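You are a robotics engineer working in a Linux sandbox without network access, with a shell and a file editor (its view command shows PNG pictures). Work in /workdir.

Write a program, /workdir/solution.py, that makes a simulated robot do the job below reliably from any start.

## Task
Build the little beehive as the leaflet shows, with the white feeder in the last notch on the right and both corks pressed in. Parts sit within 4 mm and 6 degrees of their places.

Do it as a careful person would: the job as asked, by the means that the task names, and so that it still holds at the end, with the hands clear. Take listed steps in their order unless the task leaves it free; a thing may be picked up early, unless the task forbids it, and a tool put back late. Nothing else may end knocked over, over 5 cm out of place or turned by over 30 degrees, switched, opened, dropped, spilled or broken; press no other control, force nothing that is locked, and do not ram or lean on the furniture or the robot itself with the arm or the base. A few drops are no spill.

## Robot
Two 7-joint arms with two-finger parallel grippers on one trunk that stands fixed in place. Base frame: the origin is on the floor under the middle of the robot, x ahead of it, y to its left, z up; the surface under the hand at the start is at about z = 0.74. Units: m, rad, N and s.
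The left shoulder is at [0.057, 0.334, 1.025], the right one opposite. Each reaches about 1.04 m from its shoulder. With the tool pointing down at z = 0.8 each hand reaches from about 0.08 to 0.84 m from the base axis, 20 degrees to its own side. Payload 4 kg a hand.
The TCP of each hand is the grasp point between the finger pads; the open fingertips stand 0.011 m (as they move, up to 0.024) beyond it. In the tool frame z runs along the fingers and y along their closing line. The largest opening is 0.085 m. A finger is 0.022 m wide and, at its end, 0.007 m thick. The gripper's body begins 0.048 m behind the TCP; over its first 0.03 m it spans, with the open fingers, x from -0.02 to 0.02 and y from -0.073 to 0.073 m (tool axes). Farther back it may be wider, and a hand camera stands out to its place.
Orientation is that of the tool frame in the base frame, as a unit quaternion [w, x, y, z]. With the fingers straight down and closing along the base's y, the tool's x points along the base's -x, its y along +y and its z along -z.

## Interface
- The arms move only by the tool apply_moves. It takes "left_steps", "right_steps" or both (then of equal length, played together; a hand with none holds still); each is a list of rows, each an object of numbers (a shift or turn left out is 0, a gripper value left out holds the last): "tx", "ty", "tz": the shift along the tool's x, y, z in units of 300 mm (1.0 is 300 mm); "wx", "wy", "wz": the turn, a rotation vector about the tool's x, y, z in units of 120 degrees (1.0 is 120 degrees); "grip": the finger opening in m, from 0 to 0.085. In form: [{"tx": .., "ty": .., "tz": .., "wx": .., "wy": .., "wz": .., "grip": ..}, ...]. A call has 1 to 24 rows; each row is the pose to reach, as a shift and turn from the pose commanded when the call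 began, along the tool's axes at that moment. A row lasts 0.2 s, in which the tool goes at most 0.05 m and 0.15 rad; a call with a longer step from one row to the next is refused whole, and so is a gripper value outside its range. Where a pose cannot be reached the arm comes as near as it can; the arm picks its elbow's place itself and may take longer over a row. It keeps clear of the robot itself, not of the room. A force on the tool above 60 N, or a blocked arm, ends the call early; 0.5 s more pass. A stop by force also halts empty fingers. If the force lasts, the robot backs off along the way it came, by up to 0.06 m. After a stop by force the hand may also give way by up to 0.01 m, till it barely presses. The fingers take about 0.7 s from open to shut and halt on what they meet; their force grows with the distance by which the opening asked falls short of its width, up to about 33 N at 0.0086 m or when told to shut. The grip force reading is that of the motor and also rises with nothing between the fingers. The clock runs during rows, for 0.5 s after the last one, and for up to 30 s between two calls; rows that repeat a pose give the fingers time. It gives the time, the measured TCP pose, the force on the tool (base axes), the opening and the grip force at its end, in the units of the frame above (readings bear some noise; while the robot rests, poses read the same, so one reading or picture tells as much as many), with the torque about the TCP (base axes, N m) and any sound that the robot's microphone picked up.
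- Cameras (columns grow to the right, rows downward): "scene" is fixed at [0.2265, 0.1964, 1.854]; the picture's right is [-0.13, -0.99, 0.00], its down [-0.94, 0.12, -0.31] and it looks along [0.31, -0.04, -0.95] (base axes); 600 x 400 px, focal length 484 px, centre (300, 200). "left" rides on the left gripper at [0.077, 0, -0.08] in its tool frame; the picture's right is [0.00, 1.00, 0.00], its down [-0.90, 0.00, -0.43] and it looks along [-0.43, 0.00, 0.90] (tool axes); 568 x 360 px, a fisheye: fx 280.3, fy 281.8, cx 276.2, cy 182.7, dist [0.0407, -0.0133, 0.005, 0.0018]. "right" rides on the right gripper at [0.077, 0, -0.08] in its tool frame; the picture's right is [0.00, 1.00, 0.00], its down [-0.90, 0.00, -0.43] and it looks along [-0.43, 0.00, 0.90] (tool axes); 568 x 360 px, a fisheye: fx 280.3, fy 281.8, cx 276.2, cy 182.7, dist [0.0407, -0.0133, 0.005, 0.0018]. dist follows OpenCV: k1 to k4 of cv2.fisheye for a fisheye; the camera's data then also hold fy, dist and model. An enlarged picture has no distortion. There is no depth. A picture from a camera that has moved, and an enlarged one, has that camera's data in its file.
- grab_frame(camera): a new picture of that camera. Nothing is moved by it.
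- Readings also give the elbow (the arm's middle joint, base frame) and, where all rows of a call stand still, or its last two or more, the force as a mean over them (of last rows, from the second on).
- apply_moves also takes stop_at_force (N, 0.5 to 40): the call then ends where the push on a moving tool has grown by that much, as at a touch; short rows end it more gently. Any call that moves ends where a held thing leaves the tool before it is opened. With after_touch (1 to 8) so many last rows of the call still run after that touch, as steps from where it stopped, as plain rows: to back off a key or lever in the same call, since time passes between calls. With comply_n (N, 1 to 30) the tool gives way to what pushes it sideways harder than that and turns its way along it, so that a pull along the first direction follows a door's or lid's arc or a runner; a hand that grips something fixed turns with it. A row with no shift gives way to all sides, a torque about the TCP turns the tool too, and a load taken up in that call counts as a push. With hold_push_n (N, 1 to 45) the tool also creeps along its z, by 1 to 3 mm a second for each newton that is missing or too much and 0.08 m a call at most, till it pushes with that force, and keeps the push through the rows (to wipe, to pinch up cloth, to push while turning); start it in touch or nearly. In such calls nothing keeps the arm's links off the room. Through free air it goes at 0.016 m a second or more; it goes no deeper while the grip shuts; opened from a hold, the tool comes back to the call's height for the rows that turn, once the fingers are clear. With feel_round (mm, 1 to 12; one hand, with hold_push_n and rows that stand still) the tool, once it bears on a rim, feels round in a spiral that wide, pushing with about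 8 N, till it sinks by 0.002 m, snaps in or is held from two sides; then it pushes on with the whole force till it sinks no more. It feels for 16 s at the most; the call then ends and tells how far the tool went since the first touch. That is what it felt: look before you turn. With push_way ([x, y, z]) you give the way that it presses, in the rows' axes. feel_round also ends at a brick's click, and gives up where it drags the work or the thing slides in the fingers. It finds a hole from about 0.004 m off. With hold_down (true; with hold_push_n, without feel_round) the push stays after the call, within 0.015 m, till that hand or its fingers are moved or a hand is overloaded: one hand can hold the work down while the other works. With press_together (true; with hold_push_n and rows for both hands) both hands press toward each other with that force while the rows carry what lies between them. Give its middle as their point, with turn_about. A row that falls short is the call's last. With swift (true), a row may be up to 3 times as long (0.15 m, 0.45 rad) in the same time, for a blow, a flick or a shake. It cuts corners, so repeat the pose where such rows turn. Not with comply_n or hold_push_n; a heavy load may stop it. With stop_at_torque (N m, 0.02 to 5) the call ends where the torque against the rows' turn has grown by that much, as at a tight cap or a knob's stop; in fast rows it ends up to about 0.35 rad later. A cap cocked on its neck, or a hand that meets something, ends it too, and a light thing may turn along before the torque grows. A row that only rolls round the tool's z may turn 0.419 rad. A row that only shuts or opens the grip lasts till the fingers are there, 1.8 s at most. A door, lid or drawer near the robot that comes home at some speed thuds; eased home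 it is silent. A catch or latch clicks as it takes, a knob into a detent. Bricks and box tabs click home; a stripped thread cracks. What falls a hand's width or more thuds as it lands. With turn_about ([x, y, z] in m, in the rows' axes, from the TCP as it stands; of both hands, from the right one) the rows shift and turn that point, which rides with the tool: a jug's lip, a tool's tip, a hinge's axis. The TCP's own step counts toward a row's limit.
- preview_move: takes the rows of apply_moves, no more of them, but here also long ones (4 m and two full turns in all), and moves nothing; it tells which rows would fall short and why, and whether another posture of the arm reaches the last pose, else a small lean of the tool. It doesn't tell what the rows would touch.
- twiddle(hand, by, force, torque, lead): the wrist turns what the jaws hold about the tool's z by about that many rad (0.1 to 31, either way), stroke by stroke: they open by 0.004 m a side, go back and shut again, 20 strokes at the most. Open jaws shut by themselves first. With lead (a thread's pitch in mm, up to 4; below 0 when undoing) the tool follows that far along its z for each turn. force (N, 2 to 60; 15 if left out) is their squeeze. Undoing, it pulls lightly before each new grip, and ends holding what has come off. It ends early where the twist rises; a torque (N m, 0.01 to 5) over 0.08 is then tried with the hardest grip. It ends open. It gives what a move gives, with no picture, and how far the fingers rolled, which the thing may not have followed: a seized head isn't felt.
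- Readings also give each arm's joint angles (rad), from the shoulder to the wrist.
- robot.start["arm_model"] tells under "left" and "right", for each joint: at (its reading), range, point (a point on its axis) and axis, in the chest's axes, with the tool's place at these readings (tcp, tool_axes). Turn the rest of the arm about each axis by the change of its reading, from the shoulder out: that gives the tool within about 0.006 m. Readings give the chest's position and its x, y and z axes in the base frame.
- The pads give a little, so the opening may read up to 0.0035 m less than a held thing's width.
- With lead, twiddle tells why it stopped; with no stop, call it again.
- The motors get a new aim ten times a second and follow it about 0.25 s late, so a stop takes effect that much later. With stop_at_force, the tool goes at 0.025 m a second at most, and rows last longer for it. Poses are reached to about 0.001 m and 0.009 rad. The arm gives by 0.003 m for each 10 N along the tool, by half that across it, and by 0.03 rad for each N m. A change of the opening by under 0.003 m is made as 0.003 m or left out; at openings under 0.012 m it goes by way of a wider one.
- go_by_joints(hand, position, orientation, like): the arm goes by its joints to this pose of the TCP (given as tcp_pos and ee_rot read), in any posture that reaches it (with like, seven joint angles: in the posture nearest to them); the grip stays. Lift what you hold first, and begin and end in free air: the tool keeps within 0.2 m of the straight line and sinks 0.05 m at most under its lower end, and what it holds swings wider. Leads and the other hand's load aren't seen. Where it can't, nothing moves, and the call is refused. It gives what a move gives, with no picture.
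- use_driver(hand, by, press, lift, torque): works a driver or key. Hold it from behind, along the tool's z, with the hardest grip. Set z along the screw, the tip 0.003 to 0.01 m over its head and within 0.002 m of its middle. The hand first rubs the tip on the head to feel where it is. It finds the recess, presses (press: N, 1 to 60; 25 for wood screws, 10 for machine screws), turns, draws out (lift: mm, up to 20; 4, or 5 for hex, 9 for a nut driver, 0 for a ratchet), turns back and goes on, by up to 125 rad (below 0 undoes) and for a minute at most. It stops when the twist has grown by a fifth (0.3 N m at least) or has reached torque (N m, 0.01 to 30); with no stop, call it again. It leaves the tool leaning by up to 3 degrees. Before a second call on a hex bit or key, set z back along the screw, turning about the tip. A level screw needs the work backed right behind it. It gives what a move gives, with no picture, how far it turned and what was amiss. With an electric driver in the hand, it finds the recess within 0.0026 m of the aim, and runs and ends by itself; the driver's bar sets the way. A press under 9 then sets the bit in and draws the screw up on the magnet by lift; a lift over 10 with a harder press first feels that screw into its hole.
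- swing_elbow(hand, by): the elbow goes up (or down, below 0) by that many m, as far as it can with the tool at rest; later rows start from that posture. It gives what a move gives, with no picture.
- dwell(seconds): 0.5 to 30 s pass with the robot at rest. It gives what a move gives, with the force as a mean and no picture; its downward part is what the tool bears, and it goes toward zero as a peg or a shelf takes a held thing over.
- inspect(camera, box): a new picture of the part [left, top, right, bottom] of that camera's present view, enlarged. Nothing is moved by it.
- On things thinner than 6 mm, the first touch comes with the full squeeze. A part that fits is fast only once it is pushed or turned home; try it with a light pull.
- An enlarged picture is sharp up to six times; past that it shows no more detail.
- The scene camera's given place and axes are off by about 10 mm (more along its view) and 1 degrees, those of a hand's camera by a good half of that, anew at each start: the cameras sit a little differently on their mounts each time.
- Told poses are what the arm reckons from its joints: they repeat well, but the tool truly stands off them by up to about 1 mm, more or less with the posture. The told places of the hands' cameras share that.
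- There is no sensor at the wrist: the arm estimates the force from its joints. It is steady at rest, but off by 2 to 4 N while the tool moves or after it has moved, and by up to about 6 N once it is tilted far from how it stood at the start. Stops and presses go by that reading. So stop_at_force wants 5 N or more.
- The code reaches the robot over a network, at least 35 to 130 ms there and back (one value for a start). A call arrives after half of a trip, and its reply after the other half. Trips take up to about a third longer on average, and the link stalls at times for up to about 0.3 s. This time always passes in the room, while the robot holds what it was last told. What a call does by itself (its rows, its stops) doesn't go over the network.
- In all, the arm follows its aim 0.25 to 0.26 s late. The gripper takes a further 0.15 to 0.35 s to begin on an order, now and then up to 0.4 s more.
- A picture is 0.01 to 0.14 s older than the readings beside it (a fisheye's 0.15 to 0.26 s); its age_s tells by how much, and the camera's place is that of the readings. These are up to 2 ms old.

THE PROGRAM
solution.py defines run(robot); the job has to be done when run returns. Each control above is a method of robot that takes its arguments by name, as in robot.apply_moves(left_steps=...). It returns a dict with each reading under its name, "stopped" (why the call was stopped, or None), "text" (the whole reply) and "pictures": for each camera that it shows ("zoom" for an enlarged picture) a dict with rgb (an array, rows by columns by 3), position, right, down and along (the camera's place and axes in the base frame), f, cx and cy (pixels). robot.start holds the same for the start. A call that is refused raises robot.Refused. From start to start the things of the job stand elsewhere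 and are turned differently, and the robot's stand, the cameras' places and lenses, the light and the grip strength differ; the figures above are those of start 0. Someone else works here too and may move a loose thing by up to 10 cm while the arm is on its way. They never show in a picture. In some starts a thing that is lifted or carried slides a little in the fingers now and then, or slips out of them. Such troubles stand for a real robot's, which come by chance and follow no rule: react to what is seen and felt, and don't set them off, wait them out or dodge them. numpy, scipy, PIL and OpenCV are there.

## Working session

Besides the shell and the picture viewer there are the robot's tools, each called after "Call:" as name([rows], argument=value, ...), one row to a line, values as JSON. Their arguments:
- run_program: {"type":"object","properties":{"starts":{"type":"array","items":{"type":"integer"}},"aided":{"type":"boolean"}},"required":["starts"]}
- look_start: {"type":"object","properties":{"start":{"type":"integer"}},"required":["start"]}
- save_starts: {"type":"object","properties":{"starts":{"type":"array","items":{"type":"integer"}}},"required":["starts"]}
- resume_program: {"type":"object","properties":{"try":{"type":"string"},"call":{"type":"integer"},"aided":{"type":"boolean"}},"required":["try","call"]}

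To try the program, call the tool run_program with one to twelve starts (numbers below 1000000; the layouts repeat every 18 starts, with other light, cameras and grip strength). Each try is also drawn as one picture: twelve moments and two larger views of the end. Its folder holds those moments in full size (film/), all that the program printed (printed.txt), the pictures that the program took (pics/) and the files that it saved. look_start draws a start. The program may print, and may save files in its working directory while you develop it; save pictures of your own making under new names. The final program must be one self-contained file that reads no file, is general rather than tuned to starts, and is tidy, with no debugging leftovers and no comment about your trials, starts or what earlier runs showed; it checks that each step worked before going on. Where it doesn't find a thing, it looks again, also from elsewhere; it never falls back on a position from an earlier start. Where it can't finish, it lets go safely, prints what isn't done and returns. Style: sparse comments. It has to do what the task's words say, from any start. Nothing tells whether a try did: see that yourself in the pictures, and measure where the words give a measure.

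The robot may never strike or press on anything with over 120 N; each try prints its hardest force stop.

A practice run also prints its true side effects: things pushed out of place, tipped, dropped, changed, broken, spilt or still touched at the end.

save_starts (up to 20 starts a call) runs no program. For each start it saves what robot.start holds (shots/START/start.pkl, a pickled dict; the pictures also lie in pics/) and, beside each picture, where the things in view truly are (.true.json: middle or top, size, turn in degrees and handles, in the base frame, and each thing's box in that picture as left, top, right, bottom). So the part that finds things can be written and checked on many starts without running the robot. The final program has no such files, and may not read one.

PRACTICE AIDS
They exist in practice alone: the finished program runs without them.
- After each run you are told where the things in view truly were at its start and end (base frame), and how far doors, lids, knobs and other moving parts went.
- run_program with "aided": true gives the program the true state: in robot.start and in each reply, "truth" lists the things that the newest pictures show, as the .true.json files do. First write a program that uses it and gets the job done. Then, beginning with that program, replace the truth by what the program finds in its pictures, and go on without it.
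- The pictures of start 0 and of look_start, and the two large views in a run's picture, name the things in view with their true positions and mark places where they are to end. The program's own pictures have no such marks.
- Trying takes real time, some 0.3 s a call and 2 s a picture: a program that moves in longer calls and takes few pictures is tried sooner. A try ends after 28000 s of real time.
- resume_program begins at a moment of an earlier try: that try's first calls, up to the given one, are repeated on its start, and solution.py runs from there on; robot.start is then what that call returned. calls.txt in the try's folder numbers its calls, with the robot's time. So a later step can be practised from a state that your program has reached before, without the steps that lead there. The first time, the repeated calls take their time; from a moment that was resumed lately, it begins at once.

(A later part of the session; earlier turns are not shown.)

```bash
cd /workdir && cat src/g_plan.py src/e_arm.py
```

```text
# ---------------------------------------------------------------- choosing grasps and places

HOVER, ROUGH, AWKWARD = 0.09, 4, 11
DEPTHS = {"floor": 0, "screen": 6, "post": 14, "side": 120, "back": 120, "front": 120, "gate": 33.5, "frame": 100, "feeder": 100,
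          "roof": 24, "cork": 8}
SLOTS = {"screen": ("floor", 2, [at(0, 0, 20)]),
         "post": ("floor", 1, [at(97 * a, 68 * b, DECK, k * PI / 2) for k, (a, b) in enumerate(CORNERS)]),
         "side": ("floor", 2, [at(x, 0, DECK, PI / 2) for x in (100, -100)]),
         "back": ("floor", 2, [at(0, 71, DECK)]),
         "front": ("floor", 1, [at(0, -71, DECK)]),
         "gate": ("front", 1, [at(0, -6.4, 0)]),
         "frame": ("floor", 2, [at(x, 0, DECK + 99.5) for x in NOTCHES[:-1]]),
         "feeder": ("floor", 2, [at(NOTCHES[-1], 0, DECK + 99.5)]),
         "roof": ("floor", 2, [at(0, 0, 122)]),
         "cork": ("roof", 4, [at(70 * s, 34 * s, 26) for s in (1, -1)])}
BERTHS = [*(("strip", "post", at(x, 0, 30) @ pose(R=R), 14) for x in STRIP_SOCKETS for R in spins(4)),
          *(("strip", "gate", at(STRIP_SLOT, 0, 8, a) @ at(0, 1.55), 22) for a in (PI / 2, -PI / 2)),
          *(("rack", "gate", at(x, y, 7, a) @ at(0, 4.6) @ turn(EX * 0.26), 24)
            for x in (45, -45) for y in (-75, -25, 25, 75) for a in (0, PI)),
          *((holder, kind, T @ pose(R=R), 24 if kind in WALLS else 90)
            for holder, kind, T in HOLDS if kind in WALLS + HANGERS for R in spins(2))]

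Hold = namedtuple("Hold", "cost opening joints")
Job = namedtuple("Job", "cost arm grasp part place take leave")


class Grasp:
    """A tool pose in a part's frame; a rough grasp sits on edges and only serves to move the part over the table."""

    def __init__(self, T, width, cost):
        self.T, self.width, self.cost, self.rough = T, width, cost, cost >= ROUGH
        self.from_behind = abs(T[0, 1]) > 0.9 and apply(T, LENS)[1] > -0.02


def pinches(point, across, width, depth, tilts, cost=0.0, base=None):
    """Grasps that close across a point, reaching depth beyond it, or down to just short of a base plane through it."""
    found = []
    for tilt, sign in itertools.product(tilts, (1, -1)):
        y, z = sign * across, rot(across * np.radians(tilt)) @ -EZ
        tip = np.array(point) + depth * z
        if base is not None:
            tip += (2 + 10.5 * norm(np.cross(z, base)) - depth * z @ base) * base
        found.append(Grasp(pose(tip * MM - fingertip(width * MM) * z, np.c_[np.cross(y, z), y, z]), width * MM, cost))
    return found


@lru_cache(None)
def grasps(kind):
    steep, aslant = (-30, -15, 0, 15, 30), [s * a for a in (40, 50, 60, 75, 90, 105, 120, 135) for s in (1, -1)]
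    if kind == "post":
        found = [g for across, side in ((EX, EY), (EY, EX)) for g in pinches(98 * EZ + 2 * side, across, 30, 14, steep)
                 + pinches(95 * EZ, across, 30, 4, aslant, 0.3) + pinches(55 * EZ, across, 30, 4, aslant, 0.5)]
        for twist in np.radians((12, 25, 65, 78, 102, 115, 155, 168)):
            found += pinches(58 * EZ, rot(EZ * twist)[0], 40, 0, (-115, -90, -65, 65, 90, 115), ROUGH)
    elif kind == "gate":
        found = (pinches((0, -3.1, 59), EX, 17.8, 8, range(10, 130, 10), 0, -EY)
                 + [g for y, z, tilt in ((-6.5, 59, 5), (-3.5, 62, 0), (-5, 62, -5), (-7, 62, -10))
                    for g in pinches((0, y, z), EX, 17.8, 8, [tilt], 0.5, -EY)])
        for grasp in found:
            grasp.cost += 0.7 * grasp.from_behind
        found += (pinches((0, -1.5, 56), EX, 45, 5, range(-130, 50, 10), 0.5)
                  + pinches((0, -1.5, 26), EX, 45, 4.5, (-74,), 1.5)
                  + pinches((0, -8.8, 59), EY, 17.6, 7, (*steep, *aslant), 0.3)
                  + [g for s in (1, -1) for g in pinches((14 * s, -1.5, 37), EY, 3.1, 6, s * np.arange(50, 130, 10), 1)])
    elif kind == "cork":
        found = [g for R in spins(6, PI) for g in pinches(9 * EZ, R[0], 30, 7, (*steep, -45, 45), 0, EZ)]
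        found += pinches(15.5 * EZ, EX, 30, 5, aslant, 0.5)
    elif kind in WALLS:
        found = [g for z, depth, cost in ((78, 14, 0), (60, 14, 0.3), (85, 10, 0.5))
                 for g in pinches(z * EZ, EY, 12, depth, steep, cost)]
        for s in (1, -1):
            end = s * (SHAPES[kind].half[0] / MM - 18)
            found += (pinches((-15 * s, 0, 90), EY, 12, 8, (40 * s, 45 * s))
                      + pinches((end, 0, 78), EY, 12, 10, s * np.array([0, 20, 40, 55, 70]), 1.5))
        for x in () if kind == "side" else (-28, 0, 28):
            found += [g for s in (1, -1) for g in pinches((x, 6 * s, 100), EX, 14.4, 5.5, (-35 * s, -45 * s), 2)]
    elif kind == "floor":
        found = pinches((0, 57.75, 14), EY, 62.5, 9, steep)
        found += [g for s in (1, -1) for g in pinches((82 * s, 0, 14), EX, 72, 9, steep, 0.5)]
    elif kind in HANGERS:
        found = (pinches(0.5 * EZ, EX, 11.8, 9, steep, 0, EZ) + pinches(0.5 * EZ, EX, 11.8, 9, (-60, -45, 45, 60), 1.5, EZ)
                 + pinches(0.5 * EZ, EY, 31.6, 7, (*steep, -60, -45, 45, 60), 2, EZ)
                 + [g for s in (1, -1) for g in pinches((0, 55 * s, -4.5), EX, 22, 8, s * np.array([-25, -45, -65]), 2.5)])
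    else:
        height, width = (34.5, 16) if kind == "roof" else (3.9, 11)
        found = pinches(height * EZ, EY, width, 9, steep, 0, EZ)
    part = Body(kind, np.eye(4))
    hands = [hand_at(grasp.T, grasp.width + 8 * MM) for grasp in found]
    return [grasp for grasp, hand in zip(found, hands) if min(room(hand, [part]), room(part, [hand])) > MM]


class Place:
    """Where a part is set down, in its host's frame, and the offsets (mm) at which it pauses on the way in."""

    def __init__(self, host, local, depth, stops=None, lean=np.zeros(3), fall=0):
        self.host, self.local, self.lean, self.fall = host, at(z=fall) @ local, lean, fall
        self.stops = np.array(stops or [(0, 0, depth + more) for more in (30, 9, 3)]) * MM - fall * MM * EZ

    def aim(self, offset=(0, 0, 0)):
        T = self.host.T @ pose(offset) @ self.local
        return pose(T[:3, 3], rot(self.lean * max(0, 1 + (offset[2] - self.stops[0, 2]) / 0.06)) @ T[:3, :3])

    def rest(self, kind):
        """The part's pose once it is let go: the gate leans over in the rack's wide slots."""
        return self.aim() @ (at(0, 2.3) @ turn(EX * 0.18) if (kind, self.host.kind) == ("gate", "rack") else at(z=-self.fall))


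def empty_slots(kind, hive):
    """For each slot of a kind that is still empty, the ways in which a part may sit in it."""
    holder, turns, poses = SLOTS[kind]
    host, slots = next(b for b in hive if b.kind == holder), []
    for T in poses:
        stops, falls = None, [0]
        if kind == "gate":
            # A hand that reaches over the wall has to let the gate slide the last bit.
            stops, falls = [(0, -18, 65), (0, -4, 46), (0, 1.2, 37)], [0, 16]
        elif kind in HANGERS:
            inward = -2 * round(T[0, 3] / 0.1)
            stops = [(inward, 0, 125), (inward, 0, 38), (inward / 2, 0, 22), (0, 0, 13)]
        # Over a far slot, a flat part leans toward the robot, or the wrist would be out of reach.
        along, point = (host.T @ T)[:3, :2] @ [kind in WALLS, kind in HANGERS], (host.T @ T)[:3, 3] * [1, 1, 0]
        lean = along * (along @ np.cross(unit(point), EZ)) * np.interp(norm(point), (0.66, 0.72), (0, 0.07))
        if kind == "gate":
            lean = 0.12 * host.T[:3, 0]
        if all(gap(host.T @ T, b.T)[0] > 0.012 for b in hive if b.kind == kind):
            slots.append([Place(host, T @ pose(R=R), DEPTHS[kind], stops, lean, fall) for R in spins(turns) for fall in falls])
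    return slots


def stations(bench, part, things):
    """Places among the things where a part can be set down to be taken anew."""
    places, others = [], [bench.clutter, *things]
    for (holder, kind, T, depth), host in itertools.product(BERTHS, things):
        if (holder, kind) == (host.kind, part.kind) and room(part.put(host.T @ T), [b for b in things if b is not host]) > 0.012:
            places.append(Place(host, T, depth))
    if part.kind in WALLS + HANGERS:
        return places
    rests = resting(part.shape, [R @ stable(part) for R in spins(8)])
    taken = np.full((1, 3), 9.0)
    for spot in sorted(bench.spots, key=lambda p: norm(p[:2] - [0.45, part.middle[1]])):
        if len(taken) < 6 and np.linalg.norm(taken - spot, axis=1).min() > 0.08:
            poses = [shifted(T, spot * [1, 1, 0]) for T in rests] if clearance(spot[None], np.zeros(1), others) > 0.04 else []
            poses = [T for T in poses if room(part.put(T), others) > 0.02]
            places += [Place(TABLE_TOP, inv(TABLE_TOP.T) @ T, 2) for T in poses]
            taken = np.vstack([taken, spot]) if poses else taken
    return places


def stable(part):
    """The nearest way in which the part can rest on the bare table; a cork on its head goes onto its side."""
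    R = part.T[:3, :3]
    sides = {"post": [EX, -EX, EY, -EY], "cork": [EY] * int(R[2, 2] < -0.5)}.get(part.kind, [])
    ups = np.array([rest[2, :3] for rest in usual_rests(part.kind, part.shape)] + sides)
    up = R @ ups[np.argmax(ups @ R[2])]
    return rot(unit(np.cross(up, EZ)) * np.arccos(min(up[2], 1))) @ R


def holds(bench, kind, T, rise, things, among=None, top=None):
    """How each arm and grasp can reach a part at a pose and lift it."""
    found, rooms = {}, {}
    obstacles, robot_parts = [TABLE_TOP, bench.clutter, *things], lru_cache(None)(bench.robot_parts)
    for arm, grasp in itertools.product(bench.arms, grasps(kind)) if among is None else among:
        tool = T @ grasp.T
        if tool[2, 2] > -0.3:
            continue
        way = [tool, backed(tool, HOVER), shifted(tool, rise * EZ) if top is None else top @ grasp.T]
        joints = list(itertools.takewhile(lambda q: q is not None, map(arm.solve, way)))
        if len(joints) < 3 or np.ptp(joints, axis=0).max() > 0.9 or np.abs(joints)[:, 5].min() < 0.25:
            continue
        if grasp not in rooms:
            rooms[grasp] = finger_room(way, grasp.width, obstacles)
        margin, opening = rooms[grasp]
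        if margin > 0.4 * MM and all(room(hand_at(P, OPEN), robot_parts(arm)) > 0.022 for P in way):
            spare = min((joints - arm.limits[:, 0]).min(), (arm.limits[:, 1] - joints).min(), np.min(joints, 0)[3] - 0.24)
            cost = grasp.cost + 2 * (1 + tool[2, 2]) + 0.006 / (margin + MM) + 0.06 / spare
            found[arm, grasp] = Hold(cost, opening, joints[0])
    return found


def finger_room(way, width, obstacles):
    """The hand's least clearance on its way in and out, and the opening that leaves the most."""
    tool, hover, lifted = way
    most = min(room(hand_at(T, width), obstacles, 0.012) for T in (tool, between(tool, lifted, 0.5), lifted))
    best = (0, 0)
    if most > 0 and room(hand_at(hover, OPEN), obstacles) > 0.01:
        for spare in (0.024, 0.016, 0.01, 0.007, 0.004):
            if spare / 2 > best[0] < most:
                hands = [hand_at(backed(tool, far), width + spare) for far in (0, 0.02, 0.05)]
                best = max(best, (min(room(hand, obstacles, min(most, spare / 2)) for hand in hands), width + spare))
    return best


def least_cost(found):
    return min((hold.cost for hold in found.values()), default=99)


def cheapest(jobs):
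    return min(filter(None, jobs), key=lambda job: job.cost, default=None)


def pair_up(part, takes, place, leaves):
    return [Job(take.cost + leaves[key].cost + 0.05 * norm(take.joints - leaves[key].joints), *key, part, place,
                take.opening, leaves[key].opening) for key, take in takes.items() if key in leaves]


def lift_of(part):
    """How far a part has to rise to come clear of what it stands in."""
    return 0.045 if part.kind in WALLS and part.bottom < TABLE + 0.015 else DEPTHS[part.kind] * MM + 0.02


def reach(bench, kind, place, things, among=None):
    found = holds(bench, kind, place.aim(), 0, things, among, place.aim(place.stops[0]))
    # To a camera behind the gate, the front wall hides its rails.
    blind = 9 * (place.host.kind == "front")
    return {(arm, grasp): hold._replace(cost=hold.cost + blind * grasp.from_behind + 0.1 * place.fall)
            for (arm, grasp), hold in found.items() if place.host is TABLE_TOP or not grasp.rough}


def plan(bench, parts, slots):
    """The next carry toward filling one of the slots."""
    astray = [part for part in parts if any(gap(part.T, slot[0].aim())[0] < 0.02 for slot in slots)]
    kind, parts = parts[0].kind, astray or parts
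    takes = {part: holds(bench, kind, part.T, lift_of(part), bench.without(part)) for part in parts}
    leaves = {place: reach(bench, kind, place, bench.without(*astray)) for slot in slots for place in slot}
    jobs = [[cheapest(job for place in slot for job in pair_up(part, takes[part], place, leaves[place])) for slot in slots]
            for part in parts]
    costs = np.array([[job.cost if job else 99 for job in row] for row in jobs])
    direct = cheapest(jobs[i][j] for i, j in zip(*linear_sum_assignment(costs)))
    if direct and direct.cost < AWKWARD:
        return direct
    return cheapest([direct, *(detour(bench, part, takes[part], leaves.values(), bench.without(part)) for part in parts)])


def detour(bench, part, takes, leaves, later):
    """A carry to a station from which the part can go on; later are the things that will stand around by then."""
    def remaining(places):
        found = {place: holds(bench, part.kind, place.rest(part.kind), lift_of(part), later, onward) for place in places}
        return {place: min(hold.cost + onward[key] for key, hold in found[place].items()) for place in places if found[place]}
    if not takes:
        return None
    now, onward, best = bench.without(part), {}, None
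    first, further = ([p for p in stations(bench, part, things) if apart(p.rest(part.kind), part.T, 0.01, 0.3)]
                      for things in (now, later))
    for key, hold in itertools.chain(*(found.items() for found in leaves)):
        onward[key] = min(hold.cost, onward.get(key, np.inf))
    for fair in (AWKWARD + 2, 99, 99):
        for place, cost in remaining(first).items():
            jobs = pair_up(part, takes, place, reach(bench, part.kind, place, now, takes))
            best = cheapest([best, *(job._replace(cost=job.cost + cost) for job in jobs)])
        if best and best.cost < fair:
            break
        costs, onward = remaining(further), {}
        for place in sorted(costs, key=costs.get)[:14]:
            for key, hold in reach(bench, part.kind, place, later).items():
                onward[key] = min(hold.cost + costs[place], onward.get(key, np.inf))
    return best


# ---------------------------------------------------------------- the arms

ZOOM = [101, 75, 451, 275]
LENS = np.array([0.077, 0, -0.08])
TOUCH = 7.0


class Trouble(Exception):
    """A step did not work as planned."""


class Lost(Trouble):
    """A part is not where it was thought to be."""


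class Slipped(Lost):
    """A part has left the fingers."""


def clearance(points, slack, bodies, far=0.06):
    """The least distance from the points, each less its slack, to the bodies."""
    middle = points.mean(0)
    spread = np.linalg.norm(points - middle, axis=1).max() + slack.max()
    for body in bodies:
        if norm(body.middle - middle) < spread + body.shape.radius + far:
            local = apply(inv(body.T), points)
            near = (np.abs(local - body.shape.middle) < body.shape.half + max(far, 0) + slack[:, None]).all(1)
            if near.any():
                far = min(far, (body.shape.distance(local[near]) - slack[near]).min())
    return far


def room(body, bodies, far=0.06):
    return clearance(apply(body.T, body.shape.skin), body.shape.slack, bodies, far)


def backed(T, far):
    return shifted(T, -far * T[:3, 2])


def between(A, B, share):
    return pose(A[:3, 3] + share * (B[:3, 3] - A[:3, 3]), A[:3, :3] @ rot(share * rotvec(inv(A) @ B)))


def limb(a, b):
    return Body("arm", along_line(a, b), Shape(block(OTHER, 52, 52, (-50, norm(b - a) / MM + 50)), pitch=0))


class Arm:
    def __init__(self, robot, readings, name):
        self.robot, self.readings, self.name = robot, readings, name
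        self.side, self.camera = 1 if name == "left" else -1, Camera()
        model = readings["arm_model"][name]
        chest = pose(readings["chest position"], np.array(readings["chest axes"]).T)
        self.limits, self.zero = np.array(model["range"]), np.array(model["at"])
        self.points = apply(chest, np.array(model["point"]))
        self.axes = unit(np.array(model["axis"]) @ chest[:3, :3].T)
        self.tool = chest @ pose(model["tcp"], rot(rotvec(np.array(model["tool_axes"]).T)))
        self.upright, points, axes = self.forward(np.zeros(7))
        self.signs = np.sign(axes.sum(1))
        self.shoulder = np.r_[points[0, :2], points[1, 2]]
        self.offset = self.upright[1, 3] - self.shoulder[1]
        self.lengths = np.diff([points[1, 2], points[3, 2], points[5, 2], self.upright[2, 3]])
        self.column = limb(self.shoulder - 0.3 * EZ, self.shoulder)
        self.commanded, self.heard = self.pose, ""

    @property
    def pose(self):
        w, *xyz = self.readings[f"{self.name}_ee_rot"]
        return pose(self.readings[f"{self.name}_tcp_pos"], Rotation.from_quat([*xyz, w]).as_matrix())

    @property
    def joints(self):
        return np.array(self.readings[f"{self.name}_joint angles"])

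    @property
    def opening(self):
        return self.readings[f"{self.name}_opening"]

    @property
    def force(self):
        return np.array(self.readings[f"{self.name}_contact_force"])

    def forward(self, q):
        T, points, axes = np.eye(4), [], []
        for point, axis, angle in zip(self.points, self.axes, q - self.zero):
            points.append(apply(T, point))
            axes.append(T[:3, :3] @ axis)
            R = rot(axis * angle)
            T = T @ pose(point - R @ point, R)
        return T @ self.tool, np.array(points), np.array(axes)

    def solve(self, T, joints=7):
        """The joint angles for a tool pose with the elbow up, or None if one of the first so many is out of range."""
        upper, fore, hand = self.lengths
        x, y, z = T[:3, 3] - hand * T[:3, 2] - self.shoulder
        out = np.sqrt(max(x * x + y * y - self.offset ** 2, 0))
        bend = np.arccos(np.clip((out * out + z * z - upper ** 2 - fore ** 2) / (2 * upper * fore), -1, 1))
        if out < 0.1 or not 0.3 < bend < self.limits[3, 1] - 0.06:
            return None
        heading = np.arctan2(y, x) - np.arctan2(self.offset, out)
        lean = np.arctan2(out, z) - np.arctan2(fore * np.sin(bend), upper + fore * np.cos(bend))
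        M = rot(-EY * (lean + bend)) @ rot(-EZ * heading) @ T[:3, :3] @ self.upright[:3, :3].T
        sign = -1 if M[0, 2] < -0.7 * abs(M[1, 2]) else 1
        q = self.signs * [heading, lean, 0, bend, np.arctan2(sign * M[1, 2], sign * M[0, 2]),
                          sign * np.arccos(np.clip(M[2, 2], -1, 1)), np.arctan2(sign * M[2, 1], -sign * M[2, 0])]
        return q if ((q > self.limits[:, 0] + 0.06) & (q < self.limits[:, 1] - 0.06))[:joints].all() else None

    def facing(self, point, tilt):
        """The tool's axes with the fingers down, leaning away from the shoulder toward a point."""
        return rot(EZ * np.arctan2(*(point - self.shoulder)[1::-1])) @ rot(EX * PI) @ rot(EY * tilt)

    def bodies(self, q):
        T, points, _ = self.forward(q)
        return [limb(points[1], points[3]), limb(points[3], points[5]), hand_at(T, 0.085)]

    @property
    def rest(self):
        return np.array([1.25 * self.side * self.signs[0], 0, 0, 1.7, 0, 1.44, np.clip(self.joints[6], -1.6, 1.6)])

    def call(self, control, goal=None, **arguments):
        reply = getattr(self.robot, control)(**arguments)
        self.readings.update(reply)
        self.heard = str(reply.get("heard", ""))
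        trace(self, control, arguments, reply)  # DEV
        if goal is not None:
            # The measured pose scatters round the commanded one, from which the next rows count.
            reached = not reply["stopped"] and not apart(goal, self.pose, 0.002 + 0.0005 * max(norm(self.force), 2), 0.03)
            self.commanded = between(goal, self.pose, 0.3 * (norm(self.force) < 6) if reached else 1)
        if "left the tool" in (reply.get("stopped") or ""):
            raise Slipped("a part slipped out")
        return reply

    def move(self, *poses, pace=0.045, **options):
        """Goes straight from pose to pose; tells whether nothing stopped it."""
        way = [self.commanded]
        for T in poses:
            start, (far, angle) = way[-1], gap(way[-1], T)
            if far > 0.6:
                raise Trouble("too far for a straight move")
            count = int(max(far / pace, angle / 0.13)) + 1
            way += [between(start, T, (k + 1) / count) for k in range(count)]
        for leg in (way[k:k + 24] for k in range(1, len(way), 24)):
            rows = [dict(zip(("tx", "ty", "tz", "wx", "wy", "wz"), np.r_[D[:3, 3] / 0.3, rotvec(D) * 1.5 / PI].tolist()))
                    for D in inv(self.commanded) @ leg]
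            if self.call("apply_moves", leg[-1], **{f"{self.name}_steps": rows}, **options)["stopped"]:
                return False
        return True

    def feel(self, *poses, pace=0.005, force=TOUCH):
        return self.move(*poses, pace=pace, stop_at_force=force)

    def grip(self, opening):
        self.call("apply_moves", **{f"{self.name}_steps": [{"grip": float(np.clip(opening, 0, 0.085))}]})

    def swing(self, goal):
        start = self.joints
        legs = int(np.max(np.abs(goal - start) / [1.0, 1.2, 1.2, 1.5, 1.3, 1.3, 7])) + 1
        for k in range(legs):
            way = [start + (goal - start) * (k + share) / legs for share in np.linspace(0.1, 1, 10)]
            T = self.forward(way[-1])[0]
            *xyz, w = Rotation.from_matrix(T[:3, :3]).as_quat().tolist()
            try:
                free = not self.call("go_by_joints", T, hand=self.name, position=T[:3, 3].tolist(),
                                     orientation=[w, *xyz], like=way[-1].tolist())["stopped"]
            except self.robot.Refused:
                note("REFUSED", way[-1])  # DEV
                free = self.move(*(self.forward(q)[0] for q in way))
            if not free:
                raise Trouble("the arm was stopped on its way")

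    def travel(self, goal, obstacles, load=None):
        """Goes up, over and down to a pose; load is the held body, posed in the tool's frame."""
        carried = [b for b in (hand_at(np.eye(4), self.opening), load) if b]

        def free(T):
            return min(room(b.put(T @ b.T), obstacles) for b in carried)

        def height(T):
            return max(0.025, min(b.put(T @ b.T).bottom for b in carried) - TABLE - 0.11)

        def exits(T, q, joints):
            inward, least = unit((self.shoulder - T[:3, 3]) * [1, 1, 0]), min(free(T) - 0.004, 0.015)
            found, low = [(0, T, q)], self.solve(T, 0)
            for rise in (0.035, 0.07, 0.11, 0.16, 0.22):
                for pull, lean in ((0, 0), (0.03, 0), (0, 0.12), (0.06, 0), (0, 0.25), (0.1, 0), (0.06, 0.25), (0.15, 0)):
                    up = nudged(T, np.r_[rise * EZ + pull * inward, lean * np.cross(EZ, inward)], T[:3, 3])
                    high = self.solve(up, joints)
                    if high is not None and all(free(between(T, up, s)) > least for s in (0.2, 0.4, 0.7, 1)):
                        step = high[:4] - (q if low is None else low)[:4]
                        near = q + np.r_[step, 0, -(step[1] + step[3] + lean) * np.cos(q[4]), 0]
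                        found.append((rise + pull + 0.3 * lean, up, high if joints == 7 else near))
                        break
            return found
        start, end, best = self.pose, self.solve(goal), None
        if end is None:
            raise Trouble("out of reach")
        far, angle = gap(start, goal)
        if far < 0.15 and angle < 0.5 and np.abs(end - self.joints).max() < 1:
            if all(free(between(start, goal, s)) > 0.015 for s in np.linspace(0.1, 0.9, 7)):
                best = (1, start, None, None)
        routes = [] if best else itertools.product(exits(start, self.joints, 4), exits(goal, end, 7))
        for (_, up, a), (_, _, b) in sorted(routes, key=lambda r: r[0][0] + r[1][0]):
            least = 1
            for q in np.linspace(a, b, int(np.abs((b - a) * [20, 20, 10, 12, 8, 10, 4]).max()) + 2):
                T = self.forward(q)[0]
                least = min(least, height(T), free(T))
                if best and least <= best[0]:
                    break
            else:
                best = (least, up, a, b)
                if least > 0.05:
                    break
        if not best or best[0] < 0.012:
            raise Trouble("no free way for the arm")
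        _, up, _, over = best
        if gap(start, up)[0] > MM and not self.move(up):
            raise Trouble("the arm was stopped on its way")
        if over is not None:
            self.swing(over)
        if apart(self.pose, goal, 0.003, 0.02) and not self.move(goal):
            raise Trouble("the arm was stopped on its way")

    def look(self, blinds=()):
        time.sleep(0.3)
        picture = self.call("inspect", camera=self.name, box=ZOOM)["pictures"]["zoom"]
        return View(picture, self.camera, [hand_at(self.pose, self.opening, False), *blinds])
```

```bash
cd /workdir && cat dev.py | head -120; grep -n -B30 -m1 "no free way" runs/023_start24/log.txt | cut -c1-170
```

```text
import pickle,glob,sys,json,os
os.environ['OMP_NUM_THREADS']=os.environ['OPENBLAS_NUM_THREADS']='1'
VERB=True
def note(*a):
    if VERB: print(*a)
def keep(*a): pass
def trace(*a): pass
for _n in['a_base','b_shapes','b2_kit','c_fit','d_find','e_arm','f_bench','g_plan','h_build']:
    if os.path.exists(f'src/{_n}.py'): exec(compile(open(f'src/{_n}.py').read(),f'src/{_n}.py','exec'))
cv2.setNumThreads(1)
_m=open('meas.py').read(); exec(_m[_m.index('def bundle'):_m.index('def rests')])
np.set_printoptions(precision=2,suppress=True,linewidth=200,legacy='1.25')
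def load(run):
    L=pickle.load(open(glob.glob(f'runs/{run}/log.pkl')[0],'rb')); cams={h:Camera() for h in HANDS}
    L=[l for l in L if l['h']!='scene']
    for h in cams:
        if any(l['h']==h for l in L): cams[h].balance([l['pic']['rgb'] for l in L if l['h']==h])
    return L,[View(l['pic'],cams[l['h']],[hand_at(pose(*l['pose']),l['st'][l['h']+'_opening'],False)]) for l in L],cams
class Run:
    def __init__(s,name):
        s.dir=sorted(glob.glob(f'runs/*{name}'))[-1]; s.K=[]; f=open(s.dir+'/keep.pkl','rb')
        while True:
            try: s.K.append(pickle.load(f))
            except EOFError: break
        s.cams={h:Camera() for h in HANDS}; s.meta=[k for k in s.K if k[1]=='view']
        for k in s.K:
            if k[1]=='camera': s.cams[k[2]].mount,s.cams[k[2]].cast=k[3:5]
        s.files=sorted(glob.glob(s.dir+'/pics/*_zoom.png'),key=lambda f:int(os.path.basename(f).split('_')[0]))
    def view(s,i):
        p=json.load(open(s.files[i][:-3]+'json')); p['rgb']=cv2.imread(s.files[i])[:,:,::-1].copy(); m=s.meta[i]
        v=View(p,s.cams[m[2]],[hand_at(m[3],m[4],False)]); v.tool=m[3]; return v
def dataset(l):
    if l in(1,4,6,12,14,17):
        L,V,cams=load(f'007_start{l}'); M=pickle.load(open('mounts.pkl','rb'))
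        for h in cams: cams[h].mount=M[l][h]
        return V
    r=Run(f'011_start{108+l}'); return [r.view(i) for i in range(21)]
def drawb(v,bodies):
    im=v.rgb.copy()
    for b in bodies:
        P=apply(b.T,b.shape.edge)
        for u in v.project(P[v.sees(P,bodies)]): cv2.circle(im,tuple((u*16).round().astype(int)),10,(0,0,255),-1,cv2.LINE_AA,4)
    return im
def truth(s):
    T={}
    for c in['scene','left','right']:
        for t in json.load(open(f'shots/{s%18}/pics/000_{c}.true.json'))['things']: T[(t['name'],tuple(t['centre']))]=t
    return list(T.values())
NAMES={'hive floor':'floor','floor screen':'screen','corner post':'post','hive side':'side','hive back':'back','hive front':'front','entrance gate':'gate','comb frame':'frame'}
PAL=np.array([[120,60,60],[230,200,150],[0,160,0],[255,220,0],[255,0,0],[255,255,255],[0,0,0],[0,200,255],[255,0,255]],np.uint8)
def topview(bodies,n=0.33,spots=()):
    im=np.full((int(1000*n),int(1400*n),3),255,np.uint8)
    P=lambda p:np.c_[(0.75-p[:,1]),(1.1-p[:,0])]*1000*n
    for p in P(np.array(spots).reshape(-1,3)): im[int(p[1])%im.shape[0],int(p[0])%im.shape[1]]=0
    boxes=[(c[:,2].max(),c,col,b.kind) for b in bodies for c,col in zip(apply(b.T,b.shape.corners),b.shape.colours)]
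    for z,c,col,k in sorted(boxes,key=lambda x:x[0]):
        g=int(220-(z-TABLE)*500); rgb={WOOD:(220,180,120),GREEN:(0,140,0),YELLOW:(240,200,0),RED:(255,0,0),WHITE:(170,220,255)}.get(col,(g,g,g))
        if k in('post','cork'): rgb=(130,60,0)
        cv2.fillConvexPoly(im,cv2.convexHull(P(c).round().astype(np.int32)),rgb)
    return im
def scene(s):
    K,cl,spots=pickle.load(open(f'v/known{s}.pkl','rb'))
    return [Body(k,T) for k,T in K],Body('clutter',pose(EZ*TABLE),Shape(cl,pitch=0)),spots
import types
def bench_at(run,pic=1e9):
    r=Run(run); s=int(r.dir.split('start')[-1]); b=Bench(types.SimpleNamespace(start=pickle.load(open(f'shots/{s%18}/start.pkl','rb'))))
    b.things=[Body(k,T) for k,T in [k for k in r.K if k[1]=='scene' and k[0]<=pic][-1][2]]
    g=[k for k in r.K if k[1]=='ground'][-1]; b.clutter=Body('clutter',pose(EZ*TABLE),Shape(g[2],pitch=0)); b.spots=g[3]
    b.hive=b.loose('floor')
    for kind in SLOTS:
        if any(x.kind==SLOTS[kind][0] for x in b.hive): b.hive+=[p for sl in empty_slots(kind,b.hive) for p in b.loose(kind) if gap(p.T,sl[0].aim())[0]<0.004]
    return r,b
def wrap(a): return (a + np.pi) % (2 * np.pi) - np.pi
def zoom(v,b,size=190,others=()):
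    c=v.project(b.middle+b.T[:3,2]*0.0); k=568/size; M=np.array([[k,0,284-k*c[0]],[0,k,284-k*c[1]]]); im=cv2.warpAffine(v.rgb,M,(568,568),flags=cv2.INTER_CUBIC)
    P=apply(b.T,b.shape.edge)
    for u in v.project(P[v.sees(P,[b,*others])]): cv2.circle(im,tuple(((M@np.r_[u,1])*16).round().astype(int)),16,(0,0,255),-1,cv2.LINE_AA,4)
    return im
386-   held 0.94 [ 0.5 -0.   0.5] [-0.  0.  0.] off [ 0.4 -0.1  5.2] [0.  0.1 0.3]
387-   #275 594s/859 l move stop_at_f=7.0 [612.6 239.3 775.3] F [-1.2  1.   2. ] o 0.0299 STOP stopped in row 8 (left hand): the force on the tool changed 
388-   down 0.1224320282690039
389-   #276 pic 80
390-   held 0.94 [-0.4 -0.1 -0.2] [ 0. -0. -0.] off [ 0.5 -0.1 -0. ] [-0.1  0.   0.2]
391-   #277 595s/861 l grip 0.046 [612.7 239.2 775.3] F [-0.8  0.7  1.6] o 0.046
392-   #278 597s/862 l move stop_at_f=10 [612.2 230.9 804.8] F [-0.7 -0.5 -0.2] o 0.046
393-   #279 598s/862 l move [610.5 216.3 862.6] F [1.1 0.4 0.4] o 0.046
394-   #280 600s/863 l grip 0.085 [610.8 216.4 862.6] F [0.7 0.  0.4] o 0.0851
395-JOB post [0.612 0.242 0.755] to floor left 7.5 0.03 [40. 50.]
396-   #281 603s/867 l move [610.9 216.  972.8] F [ 0.2 -1.3  1.4] o 0.0851
397-   #282 611s/871 l jgo [620.7 360.6 957.6] F [-1.6  0.5 -0.3] o 0.0851 q [-0.39  0.87 -0.02  1.03 -0.6   1.59  0.47]
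398-   #283 612s/872 l move [620.9 360.5 847.2] F [-1.8  0.4  1. ] o 0.0851
399-   #284 pic 81
400-   #285 614s/875 l move [620.1 360.5 957.7] F [-2.1  2.5 -1.1] o 0.0851
401-   #286 619s/878 l jgo [619.8 354.3 949.9] F [-1.8  1.2  0.4] o 0.0851 q [-0.37  0.87  0.01  1.06 -0.63  1.56 -1.  ]
402-   #287 620s/879 l move [619.9 354.2 838.9] F [-1.7  1.5  1.8] o 0.0851
403-   #288 pic 82
404-stereo 0.9 0.76 [ 0.   0.2 -0.1] [-0.  -0.1 -0. ]
405-spot post 0.91 [ 0.4 -0.2 -0.5] [0.3 0.1 0.2]
406-   #289 623s/882 l grip 0.037 [619.9 354.1 839.2] F [-1.6  1.4  1.2] o 0.0372
407-   #290 626s/884 l move stop_at_f=7.0 [617.3 322.2 800.7] F [-1.8  2.2  1.8] o 0.0372
408-   #291 pic 83
409-stereo 0.88 0.76 [ 0.   0.2 -0. ] [-0.  -0.1 -0. ]
410-spot post 0.88 [-0.  -0.1 -0.1] [-0.1 -0.1  0. ]
411-   #292 627s/886 l move stop_at_f=7.0 [616.7 317.1 795.5] F [-2.1  2.1  1.1] o 0.0372
412-   #293 628s/887 l move stop_at_f=7.0 [616.1 304.2 779.7] F [-2.3  2.   1.4] o 0.0372
413-   #294 630s/892 l move stop_at_f=7.0 [615.8 296.3 770.3] F [-2.   1.7  0.7] o 0.0372
414-   #295 632s/892 l grip 0.000 [615.8 296.4 770.4] F [-2.   1.9  1. ] o 0.0299
415-   #296 634s/894 l move stop_at_f=12 [615.8 297.  804.2] F [-1.8  1.3 -2.1] o 0.0299
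416:TROUBLE no free way for the arm
```

```bash
cd /workdir && cat src/d_find.py; grep -n -B8 -m2 "no free way" runs/023_start30/log.txt | cut -c1-170
```

```text
# ---------------------------------------------------------------- finding the things

COUNTS = {"floor": 1, "roof": 1, "screen": 1, "stand": 1, "feeder": 1, "frame": 5, "front": 1, "rack": 1, "back": 1,
          "side": 2, "strip": 1, "gate": 1, "post": 4, "cork": 2}
WALLS, HANGERS, FIXTURES = ("side", "back", "front"), ("frame", "feeder"), ("stand", "rack", "strip")
HOLDS = [*(("stand", kind, at(x, 0, 96)) for kind in HANGERS for x in range(-100, 101, 40)),
         *(("rack", kind, at(0, y, 6)) for kind in WALLS for y in (-75, -25, 25, 75)),
         *(("strip", "post", at(x, 0, 30)) for x in STRIP_SOCKETS),
         ("strip", "gate", at(STRIP_SLOT - 1.55, 0, 8, PI / 2))]
LEVEL = (0.005, 0.005, 0.001, 0.004, 0.004, 0.05)
FREE = (0.005, 0.005, 0.005, 0.08, 0.08, 0.08)
CLOSE, SEEN, SURE = 0.4, 0.48, 0.66


def spins(count, span=2 * PI, tilt=(0, 0, 0)):
    return [rot(EZ * span * k / count) @ rot(tilt) for k in range(count)]


def resting(shape, rotations, height=0):
    return [pose(np.r_[-(R @ shape.middle)[:2], TABLE + height * MM - (shape.corners @ R[2]).min()], R) for R in rotations]


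def usual_rests(kind, shape):
    rotations = {"post": spins(6, PI / 2) + spins(30, PI, EX * PI / 2), "cork": spins(1), "floor": spins(90),
                 "gate": spins(24, tilt=-EX * PI / 2) + spins(24, tilt=EX * 1.29) + spins(24, tilt=EY * PI / 2),
                 "stand": spins(90)}.get(kind, spins(45, PI))
    return resting(shape, rotations, 6 if kind in WALLS else 16 if kind in HANGERS else 0)


def odd_rests(kind, shape):
    if kind == "cork":
        tumbles = spins(1) + spins(12, tilt=EX) + spins(12, tilt=EX * PI / 2) + spins(1, tilt=EX * PI)
        return resting(shape, tumbles) + resting(shape, spins(1), RIDGE)
    if kind not in ("post", "gate"):
        return []
    leans = [R @ roll for tilt in np.arange(0.17, 1.6, 0.17) for R in spins(int(30 * np.sin(tilt)), tilt=EX * tilt)
             for roll in (spins(2, PI / 2) if kind == "post" else spins(2))]
    return resting(shape, leans) + resting(shape, spins(30, tilt=EX * PI / 2), DECK)


def guesses(kind, known):
    """Poses that follow from a known holder, or from the things in it."""
    return ([b.T @ T for holder, part, T in HOLDS if part == kind for b in known if b.kind == holder]
            + [levelled(b.T @ inv(T))
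               for holder, part, T in HOLDS if holder == kind != "strip" for b in known if b.kind == part])


def look_alikes(body):
    """Poses in which the body has much the same outline."""
    def about(R, *point):
        return at(*point) @ pose(R=R) @ inv(at(*point))
    flip = rot(EX * PI)
    if body.kind == "post":
        turns = [F @ pose(R=R) for F in (np.eye(4), about(flip, 0, 0, 60), about(flip, 0, 0, 53)) for R in spins(4)]
    elif body.kind == "gate":
        turns = [about(F @ R, 0, -1.5, 34) for F in (np.eye(3), flip) for R in spins(2)]
    elif body.kind == "side":
        turns = [about(flip if body.T[2, 2] < 0 else np.eye(3), 0, 0, 50)]
    elif body.kind in WALLS and body.T[2, 2] < 0.9:
        turns = [about(F @ R, 0, 0, 50) for F in (np.eye(3), flip) for R in spins(1 + (body.kind == "front"))]
    else:
        turns = [pose(R=R) for R in spins(2 if body.kind in ("floor", "front", "strip", "stand") else 1)]
    return [shifted(body.T @ T, EZ * (body.bottom - body.put(body.T @ T).bottom)) for T in turns]


def belief_in(body, free=False):
    if free:
        return Belief(body, FREE)
    if body.kind in WALLS:
        return Belief(body, (0.005, 0.005, 0.001, 0.08, 0.004, 0.05), body.T[:3, :3], body.T[:3, 3])
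    return Belief(body, (0.005, 0.005, 0.001, 0.02, 0.02, 0.08) if body.kind in ("post", "gate") else LEVEL)


def nearby(body, others, far=0.12):
    return [b for b in others if b is not body and norm(b.middle - body.middle) < b.shape.radius + body.shape.radius + far]


def telltale(body, views, others):
    """How well the pictures bear out the landing board, which tells the floor's front from its back."""
    if body.kind != "floor":
        return 0.0
    points = apply(body.T, SHAPES["floor"].face[SHAPES["floor"].tint == YELLOW])
    votes = np.concatenate([v.tinted(points[None], YELLOW)[0][v.sees(points, [body, *others])] for v in views])
    return (votes - 0.3).sum() / (len(votes) + 10)


def first_tries(body, free):
    """Poses to start a fit from, where one start can lead astray."""
    if body.kind == "cork":
        place = np.r_[body.middle[:2], body.bottom - TABLE]
        return [body.T] + [shifted(T, place) for T in odd_rests("cork", body.shape)[:-1]] * free
    twist = 0.07 * EX if body.kind in WALLS else 0.5 * EZ if free or body.kind == "post" and body.T[2, 2] > 0.9 else None
    return [body.T] if twist is None else [body.T, body.T @ turn(twist), body.T @ turn(-twist)]


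def unrolled(T, before):
    """A round body's pose, rolled so that its x axis is level, or as it was before if the body stands on end."""
    z = T[:3, 2]
    x = unit(np.cross(EZ if abs(z[2]) < 0.94 else before[:3, 1], z))
    return pose(T[:3, 3], np.c_[x, np.cross(z, x), z])


def settle(body, views, others, wide=1.0, free=False):
    """Brings a rough pose onto the pictures, and picks the best of its look-alikes."""
    near = nearby(body, others)
    views = best_views(body, views, near, 5)
    shift, swing = wide * max(0.004, 0.06 * body.shape.radius), wide * np.clip(0.006 / body.shape.radius, 0.05, 0.15)
    spread = np.array([shift, shift, 0, 0.07 * (body.kind in WALLS), 0, swing])
    if free:
        spread = np.array([shift, shift, shift, swing, swing, 0.25])
    elif body.kind == "post" and body.T[2, 2] > 0.9:
        spread[5] = 0.25
    trials = {}
    for start in first_tries(body, free):
        if any(trial.quality > SURE + 0.06 for trial in trials):
            break
        rough, axes = body.put(start), start[:3, :3] if free else rot(EZ * yaw_of(start))
        polish(rough, views, near, spread, axes, first=900)
        poses = look_alikes(rough) if quality(rough, views, near) > 0.2 else []
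        for trial in map(body.put, poses):
            if len(poses) > 1:
                polish(trial, views, near, 0.4 * spread, axes, rounds=3)
            fit([belief_in(trial, free)], views, near, (2.5, 1.5, 1.2))
            marks = evidence(trial, views, near)
            trial.quality = marks.sum() / (len(marks) + 8)
            trials[trial] = (marks + 0.4 * telltale(trial, views, near) - 0.4).sum()
    best = max(trials, key=lambda t: (t.quality > CLOSE, trials[t]), default=body.put(body.T))
    body.T, body.quality = unrolled(best.T, body.T) if body.kind == "cork" else best.T, best.quality
    return body


def absent(body, views, others):
    """Whether the pictures show other colours where the body should be."""
    votes = [view.tinted(apply(body.T, body.shape.face[None, rows]), body.shape.tint[rows])[0]
             for view in views for rows in [view.faces_of(body, others)] if len(rows) > 15]
    return bool(votes) and np.concatenate(votes).mean() < 0.5 and quality(body, views, others) < 0.25


def clashes(body, others):
    points = apply(body.T, thin(body.shape.face - 0.002 * body.shape.normal, 150))
    for other in nearby(body, others, 0):
        local = apply(inv(other.T), points)
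        alike = other.kind == body.kind or {other.kind, body.kind} <= {*WALLS} or {other.kind, body.kind} <= {*HANGERS}
        if alike and (np.abs(local - other.shape.middle) < other.shape.half).all(1).mean() > 0.15:
            return True
        if other.shape.inside(local).mean() > 0.15:
            return True
    return body.bottom < TABLE - 0.005


def fallen(kind, views, known):
    """The likeliest poses of a part that may have come to rest anyhow."""
    shape = SHAPES[kind]
    poses = Wireframe(views, known, np.bitwise_or.reduce(shape.tint)).propose(shape, 400)
    trials = list(itertools.islice((Body(kind, T) for T in poses if not clashes(Body(kind, T), known)), 50))
    for trial in trials:
        near = nearby(trial, known)
        trial.quality = quality(trial, best_views(trial, views, near, 3), near)
    best = []
    for trial in sorted(trials, key=lambda t: -t.quality):
        if trial.quality > 0.25 and all(norm(trial.middle - other.middle) > 3 * MM for other in best):
            best.append(trial)
    return [trial.T for trial in best[:6]]


def search(kind, count, views, known, shape=None, hints=()):
    """Finds up to count more things of a kind among the known ones."""
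    shape, trials = shape or SHAPES[kind], []

    def chosen(least):
        found = []
        for trial in sorted(trials, key=lambda t: -t.quality):
            if trial.quality > least and len(found) < count and not clashes(trial, found):
                found.append(trial)
        return found

    def attempt(poses, wide=1.0, free=False):
        for T in poses:
            trial, others = Body(kind, T, shape), known + chosen(SURE)
            if len(chosen(SURE)) < count and not clashes(trial, others if wide < 1 else chosen(SURE)):
                if not clashes(settle(trial, views, others, wide, free), others):
                    trials.append(trial)
    attempt([b.T for b in hints if b.kind == kind] + guesses(kind, known), 0.6)
    for rests, free in ((usual_rests(kind, shape), False), (odd_rests(kind, shape), True)):
        if rests and len(chosen(SURE)) < count:
            space = ColourSpace(views, known + chosen(SURE), set(shape.tint.tolist()))
            attempt(space.propose(shape, rests, 2 * (count - len(chosen(SURE))) + 3), free=free)
    if len(chosen(SEEN + 0.08)) < count and kind not in ("floor", "cork", *FIXTURES):
        attempt(fallen(kind, views, known + chosen(SEEN + 0.08)), 0.6, True)
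    note("search", kind, [round(float(t.quality), 2) for t in trials if t.quality])  # DEV
    return chosen(SEEN)


def align(views, known, built):
    """Evens out the arms' small errors between the pictures."""
    sure = [belief_in(b) for b in known if b.quality > SEEN and b.kind not in ("post", "gate") and b not in built]
    fit(sure, views, known, (3, 2, 1.5, 1.2), {view: (0.0015, 0.003) for view in views})


def search_all(views, known, built=(), hints=()):
    """Adds what the pictures show of the missing things to the known ones."""
    def missing(kind):
        return COUNTS[kind] - sum(b.kind == kind for b in known)
    for kind in [*COUNTS, "rack", "stand", *WALLS, *HANGERS]:
        if kind == "stand" and missing(kind) and missing("frame") == 5 and missing("feeder"):
            hung = [Body("frame" if x < 100 else "feeder", at(x, 0, 96)) for x in range(-100, 101, 40)]
            load = [Body(kind, np.eye(4)), *hung]
            for stand in search(kind, 1, views, known, Group(load)):
                carry(load, stand.T)
                known += load
                for body in hung:
                    if settle(body, views, known, 0.3).quality < SEEN:
                        known.remove(body)
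        if kind in ("front", "gate"):
            align(views, known, built)
        if missing(kind):
            known += search(kind, missing(kind), views, known, hints=hints)


def survey_ground(views, known):
    """Blocks round whatever else stands on or behind the table, and spots well inside the table's rim."""
    space = ColourSpace(views, known, {TOP, ANY}, 0.008)
    solid = (space.share[TOP][:5].mean(0) < 0.22) & (space.share[ANY][:5].min(0) > 0.5) & (space.inland > 0.01)
    for body in known:
        local = apply(inv(body.T), space.spots(solid)) - body.shape.middle
        solid[solid] = (np.abs(local) > body.shape.half + 0.015).any(1)
    patches, count = ndimage.label(ndimage.binary_closing(ndimage.binary_opening(solid, np.ones((3, 3))), np.ones((7, 7))))
    boxes = block(OTHER, (space.spots(space.inland > 0)[:, 0].max() / MM + 10, 1400), 1000, (0, 350))
    for k in range(count):
        x, y, _ = space.spots(patches == k + 1).T / MM
        if np.ptp(y) < 220 or x.min() < np.median([b.middle[0] for b in known]) + 0.1:
            boxes += block(OTHER, (x.min() - 15, x.max() + 15), (y.min() - 15, y.max() + 15), (0, 150))
            continue
        # The wide one is the leaflet, which leans back.
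        for row, step in itertools.product(np.arange(y.min(), y.max() + 30, 60), range(5)):
            foot = x[np.abs(y - row) < 40].min()
            boxes += block(OTHER, (foot + 30 * step, 1400), around(row, 30), (0, 55 * (step + 1)))
    lattice = np.zeros(solid.shape, bool)
    lattice[::4, ::4] = True
    return Body("clutter", pose(EZ * TABLE), Shape(boxes, pitch=0)), space.spots(lattice & (space.inland > 0.08))


def floor_in(view, T):
    """The floor's pose in the camera's own frame, if this picture shows it well."""
    body = Body("floor", T)
    if view.sees(apply(T, thin(body.shape.face, 80)), []).mean() < 0.55:
        return None
    polish(body, [view], [], [0.009, 0.009, 0.004, 0, 0, 0.03], rounds=6, first=900)
    fit([Belief(body, [0.02] * 6)], [view], reaches=(4, 3, 2, 1.5, 1, 1))
    return inv(view.T) @ body.T if quality(body, [view]) > 0.55 else None


def find_floor(views):
    """A rough pose of the floor, from pictures whose cameras are not yet calibrated."""
    for T in ColourSpace(views, [], {WOOD, YELLOW}).propose(SHAPES["floor"], usual_rests("floor", SHAPES["floor"]), 3):
        for view in best_views(Body("floor", T), views, [], 3):
            seen = floor_in(view, T)
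            if seen is not None:
                return max(look_alikes(Body("floor", view.T @ seen)), key=lambda P: telltale(Body("floor", P), views, []))
    return None


def calibrate(camera, rolled, others, floor):
    """Learns the camera's mount from pictures of the floor; those in rolled differ only by a roll of the wrist."""
    rolled, others = ([(v.told, T) for v in group for T in [floor_in(v, floor)] if T is not None]
                      for group in (rolled, others))
    if len(rolled) < 2:
        return None

    def unpack(x):
        return (pose(x[:3], rot(x[3:6])), pose([x[6], x[7], TABLE], rot(EZ * x[8])), pose(x[9:12], rot(x[12:])))

    def misfit(x):
        mount, place, sag = unpack(x)
        errors = [x[:6] / 0.01, x[9:] / np.repeat([0.001, 0.003], 3)]
        for group, seen_at, doubt in ((rolled, place @ sag, (0.0002, 0.0015)), (others, place, (0.0015, 0.004))):
            for told, T in group:
                D = inv(seen_at) @ told @ mount @ T
                errors.append(np.r_[D[:3, 3], rotvec(D)] / np.repeat(doubt, 3))
        return np.concatenate(errors)
    start = np.r_[np.zeros(6), floor[:2, 3], yaw_of(floor), np.zeros(6)]
    result = least_squares(misfit, start, loss="soft_l1", x_scale=0.001)
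    camera.mount, place, _ = unpack(result.x)
    note("calibrated", len(rolled), len(others), (result.x * 1000).round(1), result.fun.std().round(2))  # DEV
    return place


896-   #621 pic 180
897-   host 0.83 [ 0.1 -0.  -0. ] [-0.  0. -0.]
898-   held 0.85 [ 0.4 -0.1  0.3] [-0.1 -0.8 -0. ] off [ 0.4  0.1 -0.2] [ 0.2 -0.7 -0.1]
899-   #622 1173s/1506 r grip 0.069 [321.  172.4 816.8] F [-1.   0.5  0.4] o 0.0688
900-   #623 1176s/1508 r move stop_at_f=10 [332.5 172.3 842.6] F [-1.6  0.8  0.5] o 0.0688
901-   #624 1177s/1509 r move [358.4 169.7 897.6] F [-1.   0.5  0.2] o 0.0688
902-   #625 1178s/1509 r grip 0.085 [358.3 169.8 897.8] F [-0.9  0.4  0. ] o 0.0847
903-JOB gate [0.31  0.172 0.775] to front right 2.3 0.0178 [45. 20.]
904:TROUBLE no free way for the arm
--
919-   #637 1206s/1541 l jgo [ 318.8  332.2 1103.4] F [0.1 0.6 2.8] o 0.0851 q [ 0.09 -0.3   0.05  1.94  0.04  1.27 -0.1 ]
920-   #638 1209s/1543 l jgo [ 291.6  496.7 1102.3] F [-0.1  0.7 -0.4] o 0.0851 q [-0.55 -0.15  0.05  1.82  0.03  1.36 -0.1 ]
921-   #639 1211s/1545 l jgo [ 160.4  625.9 1095.8] F [0.9 0.1 0.7] o 0.0851 q [-1.12 -0.    0.13  1.7   0.    1.44 -0.1 ]
922-   #640 1218s/1550 r jgo [ 400.  -499.7 1080.8] F [-2.   0.6 -0.8] o 0.0847 q [-0.23  0.18  0.07  1.57  0.21  1.43  0.36]
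923-   #641 1222s/1553 r jgo [ 483.8 -160.3 1066.4] F [-1.3  0.4  0.4] o 0.0847 q [0.69 0.36 0.04 1.44 0.42 1.42 1.6 ]
924-   #642 1227s/1556 r jgo [ 224.   178.5 1048.2] F [-0.8  1.2  1.8] o 0.0847 q [ 1.59  0.54 -0.    1.3   0.63  1.4   2.84]
925-   #643 1228s/1557 r move [223.8 178.9 888.7] F [-1.3  0.   3.3] o 0.0847
926-   #644 pic 184
927:TROUBLE no free way for the arm
```

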